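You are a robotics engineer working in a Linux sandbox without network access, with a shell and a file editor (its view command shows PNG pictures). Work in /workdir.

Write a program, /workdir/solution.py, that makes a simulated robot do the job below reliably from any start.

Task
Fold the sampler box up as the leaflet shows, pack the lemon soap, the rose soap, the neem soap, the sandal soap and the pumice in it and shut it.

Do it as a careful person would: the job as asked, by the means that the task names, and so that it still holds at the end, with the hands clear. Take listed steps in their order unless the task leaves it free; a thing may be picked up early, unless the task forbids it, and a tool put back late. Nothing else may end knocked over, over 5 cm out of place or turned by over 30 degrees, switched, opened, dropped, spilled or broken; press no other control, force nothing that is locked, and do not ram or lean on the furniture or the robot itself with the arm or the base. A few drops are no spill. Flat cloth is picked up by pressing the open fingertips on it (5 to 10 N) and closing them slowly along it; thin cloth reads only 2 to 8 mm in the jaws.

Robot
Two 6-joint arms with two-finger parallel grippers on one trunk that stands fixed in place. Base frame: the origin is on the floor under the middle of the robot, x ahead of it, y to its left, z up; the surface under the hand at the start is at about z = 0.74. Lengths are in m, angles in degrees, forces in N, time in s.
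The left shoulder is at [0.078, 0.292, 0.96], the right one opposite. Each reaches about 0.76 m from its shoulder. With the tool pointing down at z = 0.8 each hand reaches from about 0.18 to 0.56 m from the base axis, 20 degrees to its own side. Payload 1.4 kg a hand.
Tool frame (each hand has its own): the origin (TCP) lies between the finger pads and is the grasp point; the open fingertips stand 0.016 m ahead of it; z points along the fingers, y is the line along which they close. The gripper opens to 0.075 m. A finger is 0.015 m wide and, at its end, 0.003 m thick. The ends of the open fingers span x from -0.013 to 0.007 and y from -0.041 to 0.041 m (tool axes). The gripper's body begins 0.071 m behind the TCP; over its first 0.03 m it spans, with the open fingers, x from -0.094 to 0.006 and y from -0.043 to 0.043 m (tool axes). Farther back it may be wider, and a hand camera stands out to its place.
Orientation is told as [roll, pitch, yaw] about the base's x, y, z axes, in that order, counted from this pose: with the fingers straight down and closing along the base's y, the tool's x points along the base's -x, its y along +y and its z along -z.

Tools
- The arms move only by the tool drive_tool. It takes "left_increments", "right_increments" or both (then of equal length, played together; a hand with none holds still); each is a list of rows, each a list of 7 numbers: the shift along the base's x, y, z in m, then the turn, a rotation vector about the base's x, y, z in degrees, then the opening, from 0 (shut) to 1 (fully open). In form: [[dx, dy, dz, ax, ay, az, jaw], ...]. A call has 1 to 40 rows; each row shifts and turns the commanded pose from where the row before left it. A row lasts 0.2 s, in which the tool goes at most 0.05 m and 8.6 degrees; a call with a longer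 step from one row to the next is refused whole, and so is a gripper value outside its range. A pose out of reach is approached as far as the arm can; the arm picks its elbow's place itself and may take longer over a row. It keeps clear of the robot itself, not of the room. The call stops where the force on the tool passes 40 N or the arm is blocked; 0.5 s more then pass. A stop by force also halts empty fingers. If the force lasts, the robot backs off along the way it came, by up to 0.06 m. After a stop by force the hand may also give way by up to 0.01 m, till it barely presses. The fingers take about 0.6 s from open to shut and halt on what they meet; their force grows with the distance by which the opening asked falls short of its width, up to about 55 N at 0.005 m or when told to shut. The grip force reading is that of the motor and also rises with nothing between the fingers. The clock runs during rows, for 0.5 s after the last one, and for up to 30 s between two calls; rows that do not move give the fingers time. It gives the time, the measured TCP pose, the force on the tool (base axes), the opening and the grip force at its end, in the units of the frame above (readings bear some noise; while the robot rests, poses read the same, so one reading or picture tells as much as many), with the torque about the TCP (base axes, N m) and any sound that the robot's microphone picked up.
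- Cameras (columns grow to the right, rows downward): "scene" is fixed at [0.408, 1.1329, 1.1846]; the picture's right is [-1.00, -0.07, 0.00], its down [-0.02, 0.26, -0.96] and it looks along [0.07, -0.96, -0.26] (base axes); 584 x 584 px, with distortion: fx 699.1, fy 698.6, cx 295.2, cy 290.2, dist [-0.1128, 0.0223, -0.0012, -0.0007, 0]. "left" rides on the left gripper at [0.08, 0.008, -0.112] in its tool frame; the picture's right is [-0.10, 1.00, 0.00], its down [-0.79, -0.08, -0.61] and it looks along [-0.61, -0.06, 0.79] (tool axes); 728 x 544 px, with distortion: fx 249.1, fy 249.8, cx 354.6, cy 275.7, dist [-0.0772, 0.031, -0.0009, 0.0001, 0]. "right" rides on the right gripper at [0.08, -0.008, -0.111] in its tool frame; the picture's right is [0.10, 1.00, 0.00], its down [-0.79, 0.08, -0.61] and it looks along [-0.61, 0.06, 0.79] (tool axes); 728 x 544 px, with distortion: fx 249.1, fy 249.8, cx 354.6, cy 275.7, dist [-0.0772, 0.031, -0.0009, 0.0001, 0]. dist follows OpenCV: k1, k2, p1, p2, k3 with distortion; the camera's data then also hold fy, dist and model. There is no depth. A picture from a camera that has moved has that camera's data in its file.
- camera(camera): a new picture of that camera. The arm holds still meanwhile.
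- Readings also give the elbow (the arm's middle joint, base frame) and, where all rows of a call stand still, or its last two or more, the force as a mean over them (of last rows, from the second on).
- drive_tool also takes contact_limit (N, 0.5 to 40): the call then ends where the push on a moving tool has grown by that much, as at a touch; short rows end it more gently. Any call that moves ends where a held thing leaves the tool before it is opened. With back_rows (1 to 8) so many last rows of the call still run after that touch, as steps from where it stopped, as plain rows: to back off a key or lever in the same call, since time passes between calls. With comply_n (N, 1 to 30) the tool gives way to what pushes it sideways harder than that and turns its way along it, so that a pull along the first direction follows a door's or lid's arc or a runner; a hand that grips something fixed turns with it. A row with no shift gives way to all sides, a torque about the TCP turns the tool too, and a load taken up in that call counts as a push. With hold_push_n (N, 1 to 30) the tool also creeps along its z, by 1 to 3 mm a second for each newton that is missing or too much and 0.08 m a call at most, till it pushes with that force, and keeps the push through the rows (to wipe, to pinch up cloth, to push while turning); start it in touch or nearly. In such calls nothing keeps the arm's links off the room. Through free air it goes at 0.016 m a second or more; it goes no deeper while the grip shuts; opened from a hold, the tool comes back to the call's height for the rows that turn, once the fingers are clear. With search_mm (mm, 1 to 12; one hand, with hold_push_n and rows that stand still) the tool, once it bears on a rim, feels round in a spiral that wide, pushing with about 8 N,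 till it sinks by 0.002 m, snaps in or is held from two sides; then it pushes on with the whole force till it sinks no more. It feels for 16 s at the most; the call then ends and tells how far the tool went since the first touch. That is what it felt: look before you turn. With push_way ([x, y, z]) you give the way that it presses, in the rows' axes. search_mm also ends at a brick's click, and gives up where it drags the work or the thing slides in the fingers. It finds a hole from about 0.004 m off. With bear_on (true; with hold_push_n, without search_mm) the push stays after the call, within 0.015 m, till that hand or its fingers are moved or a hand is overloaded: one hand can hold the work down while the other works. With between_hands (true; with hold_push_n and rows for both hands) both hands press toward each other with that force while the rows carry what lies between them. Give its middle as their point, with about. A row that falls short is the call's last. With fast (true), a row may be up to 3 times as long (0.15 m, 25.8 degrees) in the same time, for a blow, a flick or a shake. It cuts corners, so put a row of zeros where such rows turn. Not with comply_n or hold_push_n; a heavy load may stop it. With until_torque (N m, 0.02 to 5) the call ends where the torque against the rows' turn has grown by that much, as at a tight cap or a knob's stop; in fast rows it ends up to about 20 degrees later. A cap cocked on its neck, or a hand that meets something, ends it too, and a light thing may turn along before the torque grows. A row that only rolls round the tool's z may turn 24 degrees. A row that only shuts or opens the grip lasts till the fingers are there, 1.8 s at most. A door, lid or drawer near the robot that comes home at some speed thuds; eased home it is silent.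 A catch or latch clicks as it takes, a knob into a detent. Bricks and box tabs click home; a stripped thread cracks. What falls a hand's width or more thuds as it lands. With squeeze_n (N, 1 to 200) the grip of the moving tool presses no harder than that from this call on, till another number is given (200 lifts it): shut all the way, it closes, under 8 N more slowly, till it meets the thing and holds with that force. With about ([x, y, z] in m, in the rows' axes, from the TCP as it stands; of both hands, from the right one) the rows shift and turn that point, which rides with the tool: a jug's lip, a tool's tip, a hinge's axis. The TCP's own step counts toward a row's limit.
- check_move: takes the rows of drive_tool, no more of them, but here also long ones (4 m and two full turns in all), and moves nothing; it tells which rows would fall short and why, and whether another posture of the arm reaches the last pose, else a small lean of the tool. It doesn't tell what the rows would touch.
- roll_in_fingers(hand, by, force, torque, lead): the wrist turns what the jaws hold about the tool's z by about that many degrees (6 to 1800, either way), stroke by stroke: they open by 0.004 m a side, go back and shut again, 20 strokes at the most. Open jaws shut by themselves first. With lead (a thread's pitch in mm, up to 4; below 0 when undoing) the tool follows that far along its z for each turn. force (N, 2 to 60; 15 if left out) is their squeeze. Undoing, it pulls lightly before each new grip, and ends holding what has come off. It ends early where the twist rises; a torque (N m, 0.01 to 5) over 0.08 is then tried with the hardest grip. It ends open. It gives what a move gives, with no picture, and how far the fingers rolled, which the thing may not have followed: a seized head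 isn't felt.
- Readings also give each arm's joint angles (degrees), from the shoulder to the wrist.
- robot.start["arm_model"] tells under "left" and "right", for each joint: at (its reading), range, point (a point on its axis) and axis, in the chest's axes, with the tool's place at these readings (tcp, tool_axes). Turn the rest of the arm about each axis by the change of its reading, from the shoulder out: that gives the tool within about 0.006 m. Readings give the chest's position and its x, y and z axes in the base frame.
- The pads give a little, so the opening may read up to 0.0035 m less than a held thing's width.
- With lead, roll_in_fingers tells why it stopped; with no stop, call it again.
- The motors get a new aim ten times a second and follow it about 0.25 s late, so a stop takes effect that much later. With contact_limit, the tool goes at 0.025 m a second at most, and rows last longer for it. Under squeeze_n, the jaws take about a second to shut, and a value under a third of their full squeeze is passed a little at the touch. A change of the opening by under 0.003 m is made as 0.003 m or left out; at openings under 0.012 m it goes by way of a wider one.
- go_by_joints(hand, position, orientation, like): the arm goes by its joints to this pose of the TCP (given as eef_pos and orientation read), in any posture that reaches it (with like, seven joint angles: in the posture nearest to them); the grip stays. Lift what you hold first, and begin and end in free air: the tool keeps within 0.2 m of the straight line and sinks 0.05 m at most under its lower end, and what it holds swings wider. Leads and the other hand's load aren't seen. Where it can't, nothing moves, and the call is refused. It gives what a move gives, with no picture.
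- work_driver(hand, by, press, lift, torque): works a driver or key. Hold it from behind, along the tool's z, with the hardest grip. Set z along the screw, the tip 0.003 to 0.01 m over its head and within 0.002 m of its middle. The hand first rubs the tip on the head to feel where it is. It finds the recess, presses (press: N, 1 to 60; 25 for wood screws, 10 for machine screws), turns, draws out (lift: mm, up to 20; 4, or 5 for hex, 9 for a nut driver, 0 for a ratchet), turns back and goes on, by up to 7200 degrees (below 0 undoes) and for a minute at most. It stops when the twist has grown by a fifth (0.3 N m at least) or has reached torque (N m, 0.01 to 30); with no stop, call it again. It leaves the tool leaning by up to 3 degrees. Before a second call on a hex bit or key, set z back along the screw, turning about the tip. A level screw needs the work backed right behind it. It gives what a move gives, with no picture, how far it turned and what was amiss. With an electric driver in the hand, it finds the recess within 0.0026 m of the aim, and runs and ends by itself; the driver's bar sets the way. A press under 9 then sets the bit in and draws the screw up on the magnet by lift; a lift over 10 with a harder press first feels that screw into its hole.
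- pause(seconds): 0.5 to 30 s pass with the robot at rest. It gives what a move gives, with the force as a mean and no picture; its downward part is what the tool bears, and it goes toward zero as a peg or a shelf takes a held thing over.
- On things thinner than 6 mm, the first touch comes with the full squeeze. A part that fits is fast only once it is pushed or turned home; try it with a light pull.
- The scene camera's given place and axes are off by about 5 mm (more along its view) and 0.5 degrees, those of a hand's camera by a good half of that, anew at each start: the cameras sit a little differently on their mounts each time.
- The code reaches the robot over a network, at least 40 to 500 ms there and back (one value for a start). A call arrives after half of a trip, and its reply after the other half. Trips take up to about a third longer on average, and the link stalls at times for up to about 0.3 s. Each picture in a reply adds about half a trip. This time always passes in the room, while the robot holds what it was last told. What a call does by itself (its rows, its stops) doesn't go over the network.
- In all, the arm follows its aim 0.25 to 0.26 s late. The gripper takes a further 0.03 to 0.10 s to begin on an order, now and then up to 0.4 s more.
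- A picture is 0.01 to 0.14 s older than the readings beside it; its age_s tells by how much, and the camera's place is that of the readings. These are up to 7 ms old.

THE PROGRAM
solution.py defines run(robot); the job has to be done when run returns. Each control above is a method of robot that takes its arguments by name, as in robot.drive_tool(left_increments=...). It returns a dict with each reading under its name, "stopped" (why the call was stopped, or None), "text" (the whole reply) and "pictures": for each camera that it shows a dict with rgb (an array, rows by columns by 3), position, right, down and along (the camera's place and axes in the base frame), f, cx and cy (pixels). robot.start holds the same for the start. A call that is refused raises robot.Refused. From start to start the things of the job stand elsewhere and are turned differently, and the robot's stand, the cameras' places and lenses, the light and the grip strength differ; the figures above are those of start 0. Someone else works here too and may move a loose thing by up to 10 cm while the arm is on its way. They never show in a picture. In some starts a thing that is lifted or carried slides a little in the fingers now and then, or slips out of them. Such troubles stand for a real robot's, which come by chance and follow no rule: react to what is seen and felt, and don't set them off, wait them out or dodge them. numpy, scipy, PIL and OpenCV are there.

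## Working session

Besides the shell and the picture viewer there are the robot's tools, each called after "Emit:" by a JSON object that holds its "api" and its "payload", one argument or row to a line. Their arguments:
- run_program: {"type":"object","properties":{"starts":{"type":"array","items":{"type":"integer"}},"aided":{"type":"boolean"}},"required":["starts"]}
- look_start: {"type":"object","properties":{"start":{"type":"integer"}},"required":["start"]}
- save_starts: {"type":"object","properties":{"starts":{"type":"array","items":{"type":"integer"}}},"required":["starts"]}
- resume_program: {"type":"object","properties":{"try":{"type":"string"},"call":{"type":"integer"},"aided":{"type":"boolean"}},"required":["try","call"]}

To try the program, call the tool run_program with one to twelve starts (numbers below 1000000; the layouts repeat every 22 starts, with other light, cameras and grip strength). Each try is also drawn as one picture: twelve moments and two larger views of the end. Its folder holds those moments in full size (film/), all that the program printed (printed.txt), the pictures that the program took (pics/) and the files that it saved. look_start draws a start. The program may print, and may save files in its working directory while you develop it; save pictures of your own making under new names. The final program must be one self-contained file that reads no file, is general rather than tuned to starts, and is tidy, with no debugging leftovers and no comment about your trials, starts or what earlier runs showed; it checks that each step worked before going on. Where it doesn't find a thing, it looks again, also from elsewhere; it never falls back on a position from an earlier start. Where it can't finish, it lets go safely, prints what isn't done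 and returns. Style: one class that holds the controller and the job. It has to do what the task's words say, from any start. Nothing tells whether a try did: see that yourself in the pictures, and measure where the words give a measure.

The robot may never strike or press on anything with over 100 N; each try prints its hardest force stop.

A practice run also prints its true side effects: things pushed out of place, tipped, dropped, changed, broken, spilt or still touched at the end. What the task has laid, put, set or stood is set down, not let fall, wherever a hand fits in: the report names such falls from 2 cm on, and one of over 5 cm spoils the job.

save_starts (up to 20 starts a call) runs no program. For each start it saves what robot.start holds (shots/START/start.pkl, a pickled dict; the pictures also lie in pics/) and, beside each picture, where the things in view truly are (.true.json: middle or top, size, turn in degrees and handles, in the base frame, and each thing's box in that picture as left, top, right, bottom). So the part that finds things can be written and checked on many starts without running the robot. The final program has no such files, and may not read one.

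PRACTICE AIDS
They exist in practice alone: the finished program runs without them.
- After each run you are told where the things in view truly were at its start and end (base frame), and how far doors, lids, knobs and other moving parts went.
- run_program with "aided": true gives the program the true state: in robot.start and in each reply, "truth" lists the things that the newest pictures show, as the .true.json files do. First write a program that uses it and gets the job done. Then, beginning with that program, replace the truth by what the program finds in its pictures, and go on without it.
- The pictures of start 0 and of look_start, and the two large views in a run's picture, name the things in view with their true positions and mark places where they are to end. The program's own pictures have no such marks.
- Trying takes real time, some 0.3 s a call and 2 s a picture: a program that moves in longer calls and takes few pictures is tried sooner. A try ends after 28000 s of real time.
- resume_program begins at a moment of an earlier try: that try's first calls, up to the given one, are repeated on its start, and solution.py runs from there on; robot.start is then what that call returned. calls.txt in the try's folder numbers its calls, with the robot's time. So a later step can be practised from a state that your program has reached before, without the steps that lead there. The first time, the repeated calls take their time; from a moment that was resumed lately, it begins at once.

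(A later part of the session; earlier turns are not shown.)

```bash
cd /workdir && cat prog/f_tray* prog/h_job*
```

```text
    # ------------------------------------------------------------ the tray

    def hold_down(self, s, u, v, lean=30):
        """Presses the card to the table with a shut hand. Gives its goal as a function of the side force to bear."""
        way = Way(vec(max(u, self.near_edge + 12 - self.origin[0]), s * v, 2), sideways(s, lean), 0, vec(4, 0, 16))
        self.park(-s)
        self.approach(s, shifted(way, z=80))
        self.move({s: [shifted(way, z=18), shifted(way, z=2)]})
        spot = self.aim(s, way)

        def brace(force=0, down=20):
            return self.pushing(s, spot, (0, force, -down), way.point)

        self.move({s: [brace(-2 * s)]}, step=5)
        self.doubt(1.5, 1)
        return brace

    def unhold(self, s, brace):
        goal = brace(down=0)
        self.move({s: [goal]}, step=6)
        self.move({s: [goal._replace(p=goal.p - 95 * goal.R[:, 2])]})
        self.doubt(4, 3)

    def raise_side(self, s):
        """Pries a side wall up by its edge, folds it far over and lets it spring back to upright."""
        def at(v, z, lean=0, inward=0, up=0):
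            return Way(vec(45, s * v, z), upright(s * lean), 0, vec(-2, -s * 2.5, 16), (0, -s * inward, up))

        def edge(a, lean, inward=0, up=0, below=0, r=49):
            c, n = cs(a)
            return at(81.5 + r * c + 1.5 * n, 1.5 + r * n - 1.5 * c - below, lean, inward, up)

        def face(a, force=0):
            return edge(a, 20, force * cs(a)[1], force * cs(a)[0], r=38)

        def by_pad(way):
            return Way(way.place - 75 * EX, upright(s * 4), 75, vec(-2, s * 37.5, 16), way.push)

        self.place_blank()
        brace, start = self.hold_down(-s, -30, 28, 35), self.angle('side', s)
        self.approach(s, by_pad(at(140, 35)) if start < 7 else at(141, 35 + 49 * cs(start)[1]))
        self.expect(('side', s), 90, 32)
        for end in SIDES:
            self.expect(('ear', s, end), -15, 14)
        if start < 7:
            self.move({s: [by_pad(at(136, 20)), by_pad(at(136, 5))]})
            self.move({s: [by_pad(at(*row)) for row in ((134, -1), (130.5, -1, 0, 2, -7), (130.5, -1, 0, 13, -7))],
                       -s: [brace(), brace(), brace(9 * s)]}, step=3)
            self.move({s: [by_pad(edge(a, 0, 13)) for a in (4, 12, 20, 26, 32)]}, step=1.3)
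            away = [by_pad(way) for way in (edge(30, 0, 2), at(130, 20), at(139, 18), at(141, 35))]
            self.move({s: away + [at(141, 35, 10)], -s: [brace()]}, step=8)
        self.move({s: [at(138, 1.5 + 30 * cs(max(0, start - 8))[1], 10)]}, step=10)
        if start < 40:
            self.move({s: [edge(max(7, start), 10, 3, 0, 5)], -s: [brace()]}, step=4)
            path = [edge(a, 10, 8, 1, 5) for a in (10, 20, 30, 40) if a > start]
            self.move({s: path, -s: [brace(6 * s)]}, step=2.5)
            if s * (path[-1].place - self.tip(s, path[-1].point))[1] > 14:
                self.expect(('side', s), 5, 8)
                raise RuntimeError('the finger slid off the edge')
        over = [(50, 10, 6, 0, 5), (60, 10, 5, 0, 6), (75, 10, 4, 0, 8), (85, 15, 4, 0, 11)]
        over = [edge(*row) for row in over if row[0] > start - 12] + [face(a, 4) for a in (100, 112, 124, 136)]
        self.move({s: over, -s: [brace(3 * s)]}, step=6)
        self.move({s: [face(a, 8) for a in (144, 152, 161)]}, step=3)
        self.pause(8)
        self.move({s: [face(a) for a in (140, 120, 100, 80, 60)] + [at(115, 75, 10)]}, step=15)
        self.unhold(-s, brace)
        self.inspect(s)

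    def fold_ear(self, s, end):
        """Sweeps an ear round with one finger, then folds it far over between the fingers and lets it spring back."""
        def sweep(a):
            c, n = cs(a)
            along, outward = vec(end * c, -s * n, 0), vec(end * n, s * c, 0)
            low = np.clip((75 - a) / 45, 0, 1) * (end > 0)
            R, jaw = upright(s * 25 * low), np.clip(1.8 * a - 80, 0, min(58, 132 - 0.7 * a))
            finger = finger_points(jaw, [-s]) @ R.T
            height = 33 - 19 * low - finger[0, 2]
            touch = foremost(finger[finger[:, 2] + height < 50], -outward)
            place = vec(end * 61, s * 81.5, 0) + (38 + 7 * low) * along + 1.5 * outward - touch
            return Way(vec(*place[:2], height), R, jaw, TIP, -np.clip(1 + a / 55, 0, 2.5) * outward)

        def fork(deep, jaw, force=0):
            return Way(vec(end * (front - deep), s * (82 - jaw / 2), 33), upright(), jaw, TIP, (-end * force, 0, 0))

        front = 78 if end < 0 else 66
        self.place_blank()
        brace, start = self.hold_down(-s, *((140, 60) if end < 0 else (-95, 45))), self.angle('ear', s, end)
        path = [sweep(a) for a in range(-60, 121, 15) if a > min(start, 95) - 30]
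        self.approach(s, shifted(path[0], 0, s * 10, 72 - path[0].place[2]))
        self.expect(('ear', s, end), 90, 45)
        self.expect(('side', s), 90, 5)
        self.move({s: [shifted(path[0])]})
        self.move({s: path}, step=7)
        self.move({s: [fork(26, 33.6, 3), fork(30, 28.7, 3)]}, step=5)
        deep = front - end * self.tip(s, TIP)[0]
        self.move({s: [fork(30, 4 + 0.53 * np.clip(deep, 20, 42), 3)]}, step=5)
        self.pause(6)
        self.move({s: [fork(28, 28), fork(20, 38), fork(14, 50)]}, step=12)
        self.rise(s, 45)
        self.unhold(-s, brace)
        self.inspect(s)

    def grip_side(self, s, stage, u, pitch):
        """Takes the box by a side wall to its place for a stage. Gives the hand's way for tipping it forward."""
        way = Way(vec(u, s * 81.5, 23), upright(0, pitch), 34)
        self.park(-s)
        self.approach(s, shifted(way, z=62))
        self.move({s: [way]})
        self.pinch(s, way)
        self.state[:2], self.state[5] = (self.stage_x(stage, self.work_y), self.work_y), 0
        self.doubt(2, 1)
        self.reframe()
        self.move({s: [way._replace(jaw=0)]}, step=12, swing=4)
        return lambda a, down: on((FRONT_EDGE - Ry(-a) @ FRONT_EDGE, Ry(-a)), way)._replace(jaw=0, push=-down * EZ)

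    def pinch(self, s, way):
        self.move({s: [way._replace(jaw=0)]}, squeeze_n=200)
        if not 1.2 < self.width(s) < 6:
            raise RuntimeError('the fingers missed the card')

    def unpinch(self, s, jaw=32):
        """Opens the fingers where they are and draws them back."""
        goal = Goal(*self.read_pose(s), jaw)
        self.move({s: [goal, goal, goal._replace(p=goal.p - 55 * goal.R[:, 2])]}, squeeze_n=200)

    def crease_front(self):
        """Tips the tray over the front crease, so that the front wall comes back with it and stands off the table."""
        s = -self.far
        tipping = self.grip_side(s, 'front', 0, 17)
        self.expect('front', 24, 12)
        self.move({s: [tipping(a, 5) for a in range(5, 46, 5)]}, step=8)
        self.pause(4)
        self.move({s: [tipping(a, 3) for a in range(40, -1, -5)] + [tipping(0, 10)]}, step=8)
        self.unpinch(s)
        self.doubt(8, 3, 1.5)
        self.inspect(-s)

    def roll_front(self, s):
        """Raises the front wall and rolls its top and the inner wall over the ears, till both are between the fingers."""
        def outside(a, b, c, r):
            ways = [vec(-cs(t)[0], 0, cs(t)[1]) for t in (a, a + b, a + b + c, a + b + c - 90)]
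            return vec(-64.5, s * 42, 1.5) + vec(49.1, 6.6, r, 1.5) @ ways, -ways[3]

        def finger(place, jaw=0, push=None, pitch=0):
            return Way(place, sideways(s, 23, pitch), abs(jaw), vec(3, s * jaw / 2, 16), push)

        def lifting(a, force=2.5):
            place, inward = outside(a, 0, 0, 45.8)
            place = np.maximum(place - (4.7, 0, 13), (-999, -999, 2))
            return finger(place, 0, force * inward, -np.clip((a - 30) / 2, 0, 10))

        def backing(a):
            place, inward = outside(a, 0, 0, -22)
            return finger(place, -66, 2.5 * inward, -28)

        def rolling(b, c, pitch, jaw=None, force=4, a=90):
            place, inward = outside(a, max(b, 0.75 * bend), max(c, 0.25 * bend), 33)
            place = place - 2.5 * EX * (b + c < 85)
            return finger(place, (place[0] + 67.5) / cs(pitch)[0] if jaw is None else jaw, force * inward, pitch)

        front, bend = min(self.angle('front'), 55), min(100, self.angle('top') + self.angle('inner'))
        angles, curled = (front - 7, *np.linspace(front, 60, 4), 70, 80), bend > 62
        if curled:
            path = [backing(a) for a in (front - 15, *angles, 88)]
        else:
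            path = [lifting(a) if bend < 20 else rolling(0, 5, -20, 0, 2, a) for a in angles] + [rolling(0, 0, -20, 0, 3)]
        self.approach(s, shifted(path[0], -4, 0, 110 - path[0].place[2]))
        for fold, angle, sigma in (('front', 55, 20), ('top', 45, 20), ('inner', 35, 28)):
            self.expect(fold, angle, sigma)
        self.move({s: [shifted(path[0])]})
        self.move({s: path[1:]}, step=6)
        if not curled:
            rows = (15, 5, -24, 0), (28, 9, -28, 30), (40, 12, -28, 62), (55, 17, -28, 62), (65, 20, -28), (80, 25, -22)
            self.move({s: [rolling(*row) for row in rows]}, step=4, swing=4)
        self.move({s: [rolling(85, 40, -12, None, 5), rolling(85, 55, 0, None, 0)]}, step=4, swing=4)

    def lock_front(self):
        """One hand pinches the inner wall to the front wall, and the other presses it down till its tabs click home."""
        def jaws(u, z, jaw, down=0):
            return Way(vec(u, s * 42, z), sideways(s, 23), jaw, vec(3, 0, 16), (0, 0, -down))

        s = self.far
        top = Way(vec(-60, -s * 58, 53), upright(-s * 29, 5), 0, vec(-2, -s * 2.5, 16))
        tipping = self.grip_side(-s, 'front', 11, 12)
        self.move({-s: [tipping(0, 15)]}, step=8)
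        self.doubt(2, 1)
        self.roll_front(s)
        self.move({s: [jaws(-54, 20, 31), jaws(-54, 11, 31)]}, step=6)
        self.clicks = 0
        for squeeze in (15, 30, 200):
            self.move({s: [jaws(-58, 11, 0)]}, squeeze_n=squeeze)
        if not 6.5 < self.width(s) < 12.5:
            raise RuntimeError('the inner wall has not come down')
        self.move({s: [jaws(-60, 10, 0, 8)]}, step=2)
        for fold, angle, sigma in (('front', 90, 1), ('top', 72, 4), ('inner', 108, 4)):
            self.expect(fold, angle, sigma)
        self.unpinch(-s)
        self.doubt(2, 1)
        self.approach(-s, backed(top, 60))
        self.move({-s: [backed(top, 20), shifted(top, z=6)]}, step=15)
        for force, jaw, squeeze in ((10, 0, 200), (18, 0, 8), (18, 12.5, 200), (27, 0, 8), (27, 12.5, 200), (10, 0, 15)):
            if self.clicks < 2:
                self.move({-s: [top._replace(push=-force * EZ)]}, step=2)
                self.move({s: [jaws(-60, 10, jaw, 5)]}, squeeze_n=squeeze)
        self.locked = self.clicks > 0
        for fold, home in (('front', 90), ('top', 81), ('inner', 99)):
            self.expect(fold, *((home, 1.5) if self.locked else (60, 18)))
        for fold in [fold for fold in FOLDS if self.locked and fold[0] in ('side', 'ear')]:
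            self.expect(fold, 90, 1.5)
        self.move({-s: [top, backed(top, 80)], s: [jaws(-60, 10, 0)]}, squeeze_n=200)
        self.move({s: [jaws(-60, 10, 30), jaws(-60, 10, 30), jaws(-60, 90, 30)]})
        self.doubt(5, 2)
        self.inspect(s)
    def press_lid(self):
        """Presses the lid's front edge down with two fingertips."""
        s, way = -self.far, Way(vec(-35, 0, 49), upright(), 60)
        self.park(-s)
        self.approach(s, shifted(way, z=90))
        self.expect('lid', 92, 6)
        self.move({s: [shifted(way, z=30), shifted(way, z=10), way._replace(push=-3 * EZ)]}, step=6)
        self.pause(3)
        self.move({s: [shifted(way, z=12)]}, step=3)
        self.rise(s, 80)
        self.inspect(s)

    # ------------------------------------------------------------ the job

    def let_go(self):
        """Sets down what the hands hold, opens them and draws them back."""
        for s in SIDES:
            goal = Goal(*self.read_pose(s), 0)
            with suppress(RuntimeError, self.robot.Refused):
                if self.held.get(s) and self.width(s) > 12:
                    self.move({s: [goal._replace(p=goal.p + (8 - self.tip(s)[2]) * EZ)]}, contact_limit=8)
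            self.soaps.pop(self.held.pop(s, None), None)
            with suppress(RuntimeError, self.robot.Refused):
                if self.tip(s)[2] < 200 and np.abs(self.tip(s)[:2]).max() < 200 or self.tip(s)[2] < 60:
                    self.unpinch(s, max(self.width(s) + 12, 25 * (self.width(s) > 1.2)))
        self.doubt(6, 3, 1)
        if self.locked:
            self.expect_lid(self.angle('back'), self.angle('lid'), 15)

    def achieve(self, what, done, act, tries=4):
        """Acts until a step is seen to be done."""
        for _ in range(tries):
            if done():
                return
            try:
                act()
            except (RuntimeError, self.robot.Refused) as trouble:
                print(f'Trouble while trying to {what}: {trouble}')
                self.let_go()
                with suppress(RuntimeError, self.robot.Refused):
                    self.inspect(-self.far)
        if not done():
            raise RuntimeError(f'could not {what}')

    def steps(self):
        """The job: for each step what it is, how to tell that it is done, and how to do it."""
        yield 'find the box', lambda: self.work_y is not None, self.survey
        yield 'make room', lambda: len(self.soaps) == len(SOAPS) and not self.ill_placed(), self.clear_way, 20
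        for s in SIDES:
            yield f'fold the {HAND[s]} side up', lambda: self.folded(('side', s), 83), lambda: self.raise_side(s)
        for end in SIDES:
            for s in SIDES:
                yield f'fold a {HAND[s]} ear in', lambda: self.folded(('ear', s, end), 78), lambda: self.fold_ear(s, end)
        yield 'crease the front wall', lambda: self.folded('front', 11), self.crease_front
        yield 'lock the front wall', lambda: self.locked, self.lock_front
        yield 'fold the lid', lambda: all(map(self.wing_in, SIDES)) and self.folded('flap', 40), self.fold_lid
        yield 'pack the soaps and the pumice', lambda: len(self.packed) == len(SOAPS), self.pack_next, 20
        yield 'shut the lid', lambda: self.lid_down(165), self.shut_lid
        yield 'press the lid home', lambda: self.lid_down(176), self.press_lid

    def work(self):
        try:
            for step in self.steps():
                self.achieve(*step)
        except RuntimeError as trouble:
            print(f'Not done: I {trouble}, nor what comes after that.')
        for s in SIDES:
            with suppress(RuntimeError, self.robot.Refused):
                self.park(s)


def run(robot):
    BoxFolder(robot).work()
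```

```bash
cd /workdir && cat prog/e_table*
```

```text
    # ------------------------------------------------------------ the table

    def find_box(self):
        """Finds the box with the scene camera, else with a hand's camera."""
        if not any(self.recover(self.picture(s), np.arange(-180, 180, 6)) for s in (0, *SIDES)):
            raise RuntimeError('the box is not to be seen')
        self.reframe()

    def survey(self):
        """Looks at the blank from several postures of each hand, which tells the arms' errors, and maps the table."""
        self.find_box()
        views = [self.look(s) for s in (*SIDES, 0)]
        middle = np.clip(self.origin, (340, -90, 0), (370, 90, 0))
        for s in sorted(SIDES, key=lambda s: s * self.read_pose(s)[0][1]):
            self.park(-s)
            for place, R in (((-20, s * 170, 210), upright(0, 5)), ((20, s * 110, 170), upright(0, -25)),
                             ((-10, s * 40, 80), upright(0, 5)), ((-20, s * 30, 130), upright(s * 5, -5, -s * 70)),
                             ((0, s * 40, 80), sideways(s, 38))):
                self.travel(s, Goal(middle + place, R, 75))
                views.append(self.look(s))
        self.map_table([self.aimed(view) for view in views + [self.look(0)] if view])

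    def map_table(self, views):
        """Finds the soaps, the table's near and left edges, and how far each spot is from other things."""
        for name in SOAPS:
            found = [soap for view in views for soap in soaps_in(view, name)[:1] if soap.likely]
            votes = [sum(b.match - 0.6 for b in found if np.linalg.norm(a.place - b.place) < 25) for a in found]
            agreed = [soap for soap, vote in zip(found, votes) if vote > 0.8 * max(votes)]
            if agreed:
                self.soaps[name] = max(agreed, key=lambda soap: soap.whole + soap.match - 0.1 * soap.blur)
        places = np.array([self.origin] + [soap.place for soap in self.soaps.values()])
        near, left = places[:, 0].min(), places[:, 1].max()
        self.near_edge = near - table_reach(views, vec(near, self.origin[1], 0), -EX)
        self.left_edge = left + table_reach(views, vec(self.near_edge + 240, left, 0), EY)
        bare = np.any([bare_table(view) for view in views], 0) | (distance_to(footprint(self.things())) < 19)
        self.clutter = distance_to(~bare & (self.on_table() > 20))
        self.work_y = min(np.arange(-95, 96, 10.0), key=self.trouble_at)
        self.far = 1 if self.work_y < 0 else -1

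    def on_table(self):
        """How far each spot of the map lies inside the table's edges."""
        return np.minimum(GRID[..., 0] - self.near_edge, self.left_edge - GRID[..., 1])

    def stage_x(self, stage, y):
        """How far out the box stands for a stage: clear of the robot, on the table, short of what stands behind it."""
        wanted, least, overhang = {'walls': (358, 350, 107), 'front': (398, 384, 102), 'lid': (378, 368, 100)}[stage]
        while wanted > least and lookup(self.clutter, vec(wanted, y, 0) + BLANK[BLANK[:, 0] > 200]).min() < 10:
            wanted -= 2
        return max(wanted, min(self.near_edge + overhang, 385 if stage == 'walls' else 440))

    def slid(self, x, y, shifted_by, turned_by):
        """The box's origin and axes at these shares of its shift and its turn to a place, lid away from the robot."""
        start, R = self.origin + 52 * self.axes[:, 0], Rz(wrap(self.state[5]) * (1 - turned_by))
        return start + shifted_by * (vec(x + 52, y, 0) - start) - 52 * R[:, 0], R

    def off_work_area(self, y):
        """How far each spot of the map is from where the blank and the fingers will pass."""
        first, last = self.stage_x('walls', y), self.stage_x('front', y)
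        solids = [origin + BLANK @ R.T for origin, R in (self.slid(first, y, t, t) for t in np.linspace(0, 1, 25))]
        solids += [vec(last, y, 0) + BLANK, cuboid((first - 140, last + 120), (y - 150, y + 150), (0,))]
        return distance_to(footprint(solids))

    def in_the_way(self, y):
        area = self.off_work_area(y)
        return [name for name, soap in self.soaps.items()
                if lookup(area, soap_corners(soap)).min() < (10, 3, 3, 0)[min(3, self.laid_aside.count(name))]]

    def trouble_at(self, y):
        """How awkward it would be to fold the box at this y."""
        x, far_out = self.stage_x('walls', y), self.stage_x('front', y)
        flank = np.array([vec(x + u, y + s * 150, 0) for u in range(-110, 240, 10) for s in SIDES])
        cramped = max(0, y + 150 - self.left_edge) + max(0, 15 - lookup(self.clutter, flank).min())
        stretched = max(0, abs(y) - 70 + 1.5 * (x - 358)) + 0.3 * max(0, 35 - abs(y))
        trouble, area = 10 * cramped + 4 * max(0, 398 - far_out) + stretched, self.off_work_area(y)
        for name in self.in_the_way(y):
            spot, cost = self.free_spot(name, 1 if self.soaps[name].place[1] > y else -1, area)
            area = np.minimum(area, np.linalg.norm(GRID - spot, axis=2) - 25)
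            trouble += 20 + 0.15 * cost
        return trouble

    def drag_blank(self):
        """Slides the flat blank toward its place under a fingertip of each hand, and turns it by up to 55 degrees."""
        def carried(way):
            return [on((self.axes.T @ (origin - self.origin), self.axes.T @ R), way)._replace(axes=way.axes)
                    for origin, R in poses]

        place, heading = (self.stage_x('walls', self.work_y), self.work_y), wrap(self.state[5])
        share = min(1, 55 / max(abs(heading), 1))
        stroke = share * math.hypot(np.linalg.norm(self.slid(*place, 1, 0)[0] - self.origin), 3 * heading)
        # The blank trails the soft wrists, so they go too far and come back.
        poses = [self.slid(*place, t * (1 + 18 / stroke), t * (1 + 48 / stroke)) for t in np.linspace(0, share, 9)]
        poses.append(self.slid(*place, share, share))
        across, obstacles, paths = poses[4][1].T @ EY, self.things()[len(PANELS):], {}
        for s in SIDES:
            postures = [self.axes.T @ upright(s * lean, -pitch) for lean in (20, 30, 40) for pitch in (0, 15, 28)]
            options = [carried(Way(s * 100 * across + 3 * EZ, R, 0, lowest_tip(R))) for R in postures]
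            paths[s] = max(options, key=lambda path: min(5, *(self.ease(s, way, obstacles) for way in path[::8])))
        self.park(-1)
        for s in SIDES:
            self.approach(s, shifted(paths[s][0], z=70))
        self.move({s: [shifted(path[0], z=9)] for s, path in paths.items()})
        self.move({s: [path[0]._replace(push=-9 * EZ)] for s, path in paths.items()}, step=3)
        self.move({s: [way._replace(push=-9 * EZ) for way in path[1:]] for s, path in paths.items()}, step=12)
        self.move({s: [path[-1], shifted(path[-1], z=70)] for s, path in paths.items()})
        self.state[:2], self.state[5] = poses[-1][0][:2], heading * (1 - share)
        self.doubt(10, 5)
        self.reframe()

    def place_blank(self):
        """Brings the blank to where its side walls are folded."""
        for _ in range(8):
            s = max(SIDES, key=lambda s: self.angle('side', s) - 15 * s * self.far)
            off = np.r_[self.origin[:2] - (self.stage_x('walls', self.work_y), self.work_y), wrap(self.state[5])]
            if (np.abs(off) < ((10, 15, 5) if self.folded(('side', s), 55) else (15, 22, 9))).all():
                return
            if self.folded(('side', s), 55):
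                self.grip_side(s, 'walls', 0, 13)
                self.unpinch(s)
            else:
                self.drag_blank()
            if not (self.look(s) or self.look(0)):
                self.find_box()
        raise RuntimeError('the box does not slide to its place')

    # ------------------------------------------------------------ the soaps

    def radial(self, s, place, pitch, roll=0):
        """Tool axes that point away from a hand's shoulder, over a place of the table."""
        return Rz(math.degrees(math.atan2(place[1] - s * 300, place[0] - 60))) @ upright(0, -pitch, roll)

    def hover(self, place, height):
        """Takes the nearer hand to where its camera sees a place of the table. Gives that hand."""
        s = 1 if place[1] > 0 else -1
        shoulder = vec(60, s * 300, 0)
        out = vec(*place[:2], 0) - shoulder
        way = self.way_to(shoulder + unit(out) * np.clip(np.linalg.norm(out) - 30, 230, 420) + height * EZ,
                          self.radial(s, place, 20), 75)
        self.park(-s, place)
        self.travel(s, way if self.ease(s, way, self.things()) > 3 else shifted(way, z=230 - height))
        return s

    def seek(self, name):
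        """Looks for a soap with the scene camera, then with a hand from above, and from close by where it may lie."""
        for place in (None, (380, 170), (380, -200), (520, 30), (520, -30), (300, -400), (300, 340), None):
            if self.spot(self.hover(place, 210) if place else 0, name):
                return
            if any(self.spot(self.hover(sign, 110), name) for sign in self.signs[:2]):
                return
        raise RuntimeError(f'the {name} is not to be seen')

    def spot(self, s, name):
        """Notes where a new picture shows a soap, and whether that is in the box; or else where it may lie."""
        view = self.picture(s)
        if self.learn(view):
            self.reframe()
        found = [soap for soap in soaps_in(self.aimed(view), name)
                 if soap.match > (0.8 if lookup(self.clutter, soap.place) < 8 else 0.45)]
        self.signs = [soap.place for soap in found]
        if not found or not found[0].likely:
            return None
        soap = found[0]
        self.soaps[name] = soap
        u, v, _ = self.axes.T @ (soap.place - self.origin)
        self.packed.pop(name, None)
        if self.locked and abs(u) < 48 and abs(v) < 66:
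            free = set(SLOTS) - set(self.packed.values())
            self.packed[name] = min(free, key=lambda slot: math.dist(slot[:2], (u, v)))
        return soap

    def at_soap(self, grip, place, yaw, slack=16):
        """The hand round a soap that lies at a place of the table."""
        size = self.soaps[grip.name].size
        return self.way_to(place + (size[2] / 2 - 7) * EZ, Rz(yaw) @ upright(0, -grip.pitch),
                           size[0 if grip.by_ends else 1] + slack, vec(-4, 0, 9))

    def ease(self, s, way, obstacles):
        """How easily a hand gets to a way point, by its reach and by what it has to keep clear of. Below 0: not."""
        p, R, _ = self.pose(s, way)
        q, margin = inverse(s, p, R)
        if margin < 4:
            return margin - 24
        solids = self.arm(s, q, way.jaw)
        points = np.vstack(solids)
        aside = lookup(self.clutter, points[points[:, 2] < 48]).min(initial=12)
        beam = clearance(solids + arm_solids(s, q, p, R, way.jaw), [BEAM], 30)
        return min(margin - 4, clearance(solids, obstacles, 12) - 2, beam - 14, 0.7 * aside + 1,
                   np.vstack(solids[10:])[:, 2].min() - 22, 0.1 * (s * p[1] + 210))

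    def grips(self, name, obstacles=None):
        """The ways to take a soap where it lies. A hand that has missed it there ranks lower."""
        def rated(grip):
            way = self.at_soap(grip, soap.place, grip.yaw)
            ease = min(self.ease(grip.s, shifted(way, z=z), obstacles) for z in (0, 40))
            return grip._replace(ease=ease - 5 * self.missed[name, grip.s])

        soap, obstacles = self.soaps[name], obstacles or self.things(but=name)
        return [rated(Grip(0, s, name, bool(k % 2), soap.yaw + 90 * k, pitch))
                for s in SIDES for k in range(4) for pitch in (5, 14, 22, 32, 40)]

    def pick(self, grip):
        """Looks at the soap from close by, takes it and lifts it a little. False if it isn't where it was seen."""
        s, name, soap = grip.s, grip.name, self.soaps[grip.name]
        self.missed[name, s] += 1
        self.park(-s, soap.place)
        self.travel(s, backed(self.at_soap(grip, soap.place, grip.yaw), 60)._replace(jaw=75))
        seen = self.spot(s, name)
        if not seen:
            del self.soaps[name]
        if not seen or np.linalg.norm(seen.place - soap.place) > 20 or abs(wrap(seen.yaw - soap.yaw, 180)) > 20:
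            self.missed[name, s] -= 1
            return False
        way = self.at_soap(grip, seen.place, grip.yaw + wrap(seen.yaw - soap.yaw, 180))
        self.move({s: [backed(way, 26), backed(way, 22)]})
        self.move({s: [way]}, step=10)
        self.move({s: [way._replace(jaw=0)]}, squeeze_n=18)
        if abs(self.width(s) - (way.jaw - 17.5)) > 5:
            raise RuntimeError(f'the fingers missed the {name}')
        self.held[s], self.missed[name, s] = name, 0
        self.rise(s, 32)
        return True

    def check_hold(self, s):
        if self.width(s) < 12:
            name = self.held.pop(s)
            del self.soaps[name]
            raise RuntimeError(f'the {name} has slipped out')

    def put(self, grip, way, in_box=False):
        """Carries the soap to a way point, sets it down and looks whether it lies there."""
        s, shut = grip.s, way._replace(jaw=0)
        self.check_hold(s)
        self.travel(s, shifted(shut, z=62 if in_box else 32))
        if in_box:
            if not (self.look(s) or self.look(0)):
                raise RuntimeError('the box is not to be seen')
            self.travel(s, shifted(shut, z=58))
        self.check_hold(s)
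        self.move({s: [shifted(shut, z=10)]}, step=20)
        self.move({s: [shifted(shut, z=-1)]}, step=5)
        del self.held[s]
        above = shifted(way, (25 - way.place[0]) * in_box, 0, 80)._replace(jaw=75)
        self.move({s: [way, way, shifted(way, z=25), shifted(way, z=70), above]}, squeeze_n=200)
        if in_box:
            self.expect_lid(self.angle('back'), self.angle('lid'), 3)
        if not self.spot(s, grip.name):
            del self.soaps[grip.name]

    def free_spot(self, name, s, area):
        """The nearest spot for a soap that a hand reaches well, clear of an area and of all else; and its cost."""
        others = distance_to(footprint(self.things(but=name)))
        room = np.min([self.clutter - 45, 3 * (self.on_table() - 36), others - 50, area - 38, GRID[..., 0] - 255], 0)
        reach = np.linalg.norm(GRID[..., :2] - (60, s * 300), axis=2)
        cost = np.linalg.norm(GRID - self.soaps[name].place, axis=2) + 4 * np.maximum(0, reach - 410)
        cost += 40 * np.maximum(0, -room) - 2 * np.minimum(room, 12) + 4 * np.maximum(0, 220 - reach)
        return GRID[np.unravel_index(cost.argmin(), cost.shape)], cost.min()

    def shift_soap(self, name, area):
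        """Lays a soap out of an area, where it is easy to take."""
        soap = self.soaps[name]
        grip = max(self.grips(name), key=lambda grip: grip.ease - 0.05 * grip.pitch + 0.01 * grip.s * soap.place[1])
        if grip.ease < -1:
            return self.slide_soap(name, area)
        spot, obstacles = self.free_spot(name, grip.s, area)[0] + (0, 0, soap.place[2]), self.things(but=name)
        yaw = max((0, -30 * grip.s, -90 * grip.s, 30 * grip.s),
                  key=lambda yaw: min(5, self.ease(grip.s, self.at_soap(grip, spot, yaw), obstacles)))
        if self.pick(grip):
            self.put(grip, self.at_soap(grip, spot, yaw))
            self.laid_aside.append(name)

    def slide_soap(self, name, area):
        """Slides a soap that can't be taken where it lies, under a fingertip, toward where it can."""
        def on_top(s, pitch, roll):
            R = self.radial(s, self.soaps[name].place, pitch, roll)
            return self.way_to(self.soaps[name].place * (1, 1, 2), R, 0, lowest_tip(R))

        def merit(posture):
            ease = min(self.ease(posture[0], way, obstacles) for way in (on_top(*posture), backed(on_top(*posture), 75)))
            return min(4, ease) + 0.001 * posture[0] * self.soaps[name].place[1] - 0.03 * abs(posture[1])

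        obstacles = self.things(but=name)
        posture = max(product(SIDES, (20, -20, 30, 38, 44, 50, 56), (0, 60, -60, 90, -90)), key=merit)
        if merit(posture) < -5:
            raise RuntimeError(f'the {name} is out of reach')
        s, self.missed[name, 1], self.missed[name, -1] = posture[0], 0, 0
        self.park(-s, self.soaps[name].place)
        self.travel(s, backed(on_top(*posture), 75)._replace(jaw=75))
        if self.spot(s, name):
            way, stroke = on_top(*posture), self.free_spot(name, s, area)[0] - self.soaps[name].place * (1, 1, 0)
            ahead, length = self.axes.T @ unit(stroke), np.clip(np.linalg.norm(stroke) + 10, 40, 90)
            end = shifted(way, *(length * ahead))
            self.move({s: [backed(way, 40), shifted(way, z=14)]})
            self.move({s: [shifted(way, *(by * ahead))._replace(push=pull * ahead - 7 * EZ)
                           for by, pull in ((0, 0), (5, 3), (length, 3))] + [end]}, step=8)
            self.move({s: [shifted(end, z=20), backed(end, 75)._replace(jaw=75)]})
            self.laid_aside.append(name)
        place = self.soaps[name].place
        for near in [near for near, soap in self.soaps.items() if np.linalg.norm(soap.place - place) < 150]:
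            if near not in self.packed and not self.spot(s, near):
                del self.soaps[near]

    def find_soaps(self):
        for name in SOAPS:
            if name not in self.soaps:
                self.seek(name)

    def ill_placed(self):
        """The soaps that lie where the box is to be folded, or where they would be hard to take once it stands."""
        box = box_solids(np.r_[self.stage_x('lid', self.work_y), self.work_y, 0, 0, 0, 0, OPEN_BOX])
        names = self.in_the_way(self.work_y) or [
            name for name in self.soaps if self.laid_aside.count(name) < 4
            and not any(grip.ease > 2 and grip.pitch < 35 for grip in self.grips(name, box))]
        return sorted(names, key=lambda name: self.soaps[name].place[0])

    def clear_way(self):
        self.find_soaps()
        for name in self.ill_placed()[:1]:
            self.shift_soap(name, self.off_work_area(self.work_y))

    def pack_next(self):
        """Packs the soap that is easiest to pack, or else lays one where it will be easy."""
        def in_slot(grip, slot):
            place = self.origin + self.axes @ vec(*slot[:2], 3 + self.soaps[grip.name].place[2])
            return self.at_soap(grip, place, self.state[5], 4)

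        def merit(grip, slot):
            wings = [box[FOLDS.index(('wing', s))] for s in SIDES]
            ease = min(3, grip.ease, self.ease(grip.s, in_slot(grip, slot), ends + wings))
            return ease - 0.1 * grip.pitch + 2.5 * (abs(slot[1]) > 40)

        self.find_soaps()
        loose = [name for name in SOAPS if name not in self.packed]
        grips = [grip for name in loose for grip in self.grips(name) if grip.ease > 0]
        free, box = [slot for slot in SLOTS if slot not in self.packed.values()], box_solids(self.state)
        ends = [box[FOLDS.index(fold)] for fold in ('front', 'inner', 'back', 'lid', 'flap')]
        choices = [(grip, slot) for grip in grips for slot in free if slot[2] == grip.by_ends and grip.pitch < 35
                   and self.ease(grip.s, in_slot(grip, slot), ends) > 0]
        if choices:
            grip, slot = max(choices, key=lambda choice: merit(*choice))
            if self.pick(grip):
                self.put(grip, in_slot(grip, slot), True)
        elif loose:
            self.shift_soap(max(grips).name if grips else loose[0], distance_to(footprint(box)) - 25)
```

```bash
cd /workdir && grep -n "def lid_frame" -A8 prog/a_geo.py && cat dev/dry.py | head -120 && cat dev/x2.py
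```

```text
314:def lid_frame(back, lid, tipped=0):
315-    """The lid's crease and axes in the box's axes, with the tray tipped over its front edge."""
316-    edge = vec(-66, 0, 1.5)
317-    crease = vec(64.5, 0, 1.5) + 49.2 * Ry(-back)[:, 0]
318-    return edge + Ry(-tipped) @ (crease - edge), Ry(-tipped - back - lid)
319-
320-
"""offline rehearsal of the real program: reach and clearances. usage: dry.py x0 y0 [heading]"""
exec(open('/workdir/dev/off.py').read())
def reading(P, J):
    r = {'text': '', 'stopped': None}
    for s in SIDES:
        r[HAND[s] + '_eef_pos'] = (P[s][0] + TABLE) / 1000; r[HAND[s] + '_orientation'] = Rotation.from_matrix(P[s][1] @ DOWN).as_euler('xyz', degrees=True); r[HAND[s] + '_gripper_width'] = max(J[s], 3) / 1000
    return r
class DryRobot:
    def __init__(r):
        r.P = {s: (vec(300, s * 200, 220), DOWN) for s in SIDES}; r.J = {s: 75 for s in SIDES}; r.start = reading(r.P, r.J); r.stats = {}; r.t = 0; r.low = []
    def pause(r, seconds): r.t += seconds; return reading(r.P, r.J)
    def drive_tool(r, left_increments=None, right_increments=None, **k):
        rows = {s: v for s, v in ((1, left_increments), (-1, right_increments)) if v}; f = sys._getframe(1); names = []
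        while f: names.append((f.f_code.co_name, f.f_lineno, ','.join(str(f.f_locals[k]) for k in ('s', 'end') if k in f.f_locals and f.f_code.co_name in OPS))); f = f.f_back
        free = any(n == 'travel' for n, *_ in names); op = next((a for a in names if a[0] in OPS), ('?', 0, '')); S = r.stats.setdefault(op[0] + (f' {op[2]} {op[1] - OPS.get(op[0], 0)}' if FINE else ''), {})
        def worst(key, v, tag=''):
            if v < S.get(key, (1e9,))[0]: S[key] = (v, f"{op[1] - OPS.get(op[0], 0)}{'t' * free}{tag}")
        for i in range(len(next(iter(rows.values())))):
            r.t += 0.2
            for s in rows: w = np.array(rows[s][i]); r.P[s] = (r.P[s][0] + w[:3] * 1000, turn(w[3:6]) @ r.P[s][1]); r.J[s] = w[6] * 75
            A = {}
            for s in SIDES:
                q, m = inverse(s, *r.P[s]); A[s] = arm_solids(s, q, *r.P[s], r.J[s])
                if s in rows:
                    worst('reach', m, HAND[s][0] + 'J%d' % (1 + np.minimum(q - JOINT_LOW, JOINT_HIGH - q).argmin())); worst('beam', clearance(A[s], [BEAM], 60), HAND[s][0]); p = np.vstack(A[s][10:]); worst('low', p[:, 2].min(), HAND[s][0])
                    p = np.vstack(A[s]); r.low += list(p[p[:, 2] < 45])
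                    if free: worst('box', clearance(A[s], box_solids(r.B.state), 30), HAND[s][0])
            g = clearance(A[1], A[-1], 70); worst('arms', g, pair(A[1], A[-1]) if g < min(60, S.get('arms', (60,))[0]) else '')
        r.t += 0.6; return reading(r.P, r.J)
OPS = {n: getattr(BoxFolder, n).__code__.co_firstlineno for n in 'raise_side fold_ear crease_front roll_front lock_front take_lid fold_wing hand_over fold_flap shut_lid inspect'.split()}
_wl = within_limits
def within_limits(s, goal, point):
    g = _wl(s, goal, point); f = sys._getframe(1); names = []
    while f: names.append((f.f_code.co_name, f.f_lineno)); f = f.f_back
    op = next((a for a in names if a[0] in OPS), None)
    if op and not any(n in ('travel', 'unpinch', 'rise', 'unhold') for n, _ in names):
        t = -np.linalg.norm(turn_of(g.R @ goal.R.T)); S = LAST[0].stats.setdefault(op[0] + (f' {s} {op[1] - OPS[op[0]]}' if FINE else ''), {})
        if t < S.get('tilt', (0,))[0]: S['tilt'] = (t, f'{op[1] - OPS[op[0]]}{HAND[s][0]}')
    return g
LAST = [None]
class Dry(BoxFolder):
    def look(self, s): self.spread = np.minimum(self.spread, 1); return True
    def folded(self, fold, least): return self.angle(fold) > least
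    def pushing(self, s, goal, force, point=PAD): return super().pushing(s, goal, force if PUSH else None, point)
    def width(self, s): return 8.5 if sys._getframe(1).f_code.co_name in ('lock_front', 'fold_wing') else super().width(s)
    def place_blank(self): pass
    def stage_x(self, stage, y): return self.state[0]
    def pinch(self, s, way): self.move({s: [way._replace(jaw=0)]})
    def move(self, paths, **k):
        self.last = {**getattr(self, 'last', {}), **{s: p[-1] for s, p in paths.items()}}; super().move(paths, **k)
    def tip(self, s, point=PAD): w = self.last[s]; return w.place + w.axes @ (point - w.point)
FINE = os.environ.get('FINE'); PUSH = os.environ.get('PUSH', '0') == '1'
PARTS = ['f'] * 10 + ['body', 'motor', 'boom', 'cam', 'J5', 'link', 'fore']
def pair(A, B): g, a, b = min((gap(x, y), a, b) for x, a in zip(A, PARTS) for y, b in zip(B, PARTS)); return f':{a}/{b}'
def rehearse(x, y, h=0, far=None, only=None):
    R = LAST[0] = DryRobot(); B = R.B = Dry(R); B.state[[0, 1, 5]] = x, y, h; B.reframe(); B.near_edge = float(os.environ.get('EDGE', 200)); B.work_y = y; B.far = far or (1 if y < 0 else -1)
    def go(f, *a):
        try: f(*a)
        except RuntimeError as e: R.stats.setdefault(f.__name__, {})['ERR'] = (0, str(e))
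    def put(**k):
        for n, v in k.items(): B.state[5 + AB.index(n)] = v
    if only in (None, 'tray'):
        for s in SIDES: go(B.raise_side, s)
        for s in SIDES:
            for e in SIDES: go(B.fold_ear, s, e)
    put(sl=90, sr=90, fl=90, fr=90, bl=90, br=90)
    if only in (None, 'front'): go(B.crease_front); go(B.lock_front)
    put(F=90, T=80, I=99)
    if only in (None, 'lid'): go(B.fold_lid)
    put(B=38, L=20, P=56, wl=101, wr=101)
    if only in (None, 'shut'): go(B.shut_lid)
    return R
def report(R):
    for op, S in R.stats.items():
        t = '  '.join(f'{k} {v:.0f}@{w}' for k, (v, w) in S.items() if v < dict(tilt=-1, reach=0, beam=30, low=40, arms=45, box=10, ERR=1)[k])
        if t: print(f'  {op:18s}', t)
if __name__ == '__main__':
    for a in sys.argv[1:]:
        t0 = time.time(); a = a.split(','); R = rehearse(*map(float, a[:3]), only=a[3] if len(a) > 3 else None); print(a, 'robot %.0f s, cpu %.0f s' % (R.t, time.time() - t0)); report(R)
def spy(D, names):
    real = D.move
    def move(paths, **k):
        real(paths, **k)
        if D.where().split(':')[0] in names or D.where().startswith('servo:5'):
            D.call('camera', camera='scene'); D.say('      truth', D.truth())
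    D.move = move
def experiment(D):
    spy(D, ('shut_lid', 'press_lid')); D.work()
experiment.tries = 2
```

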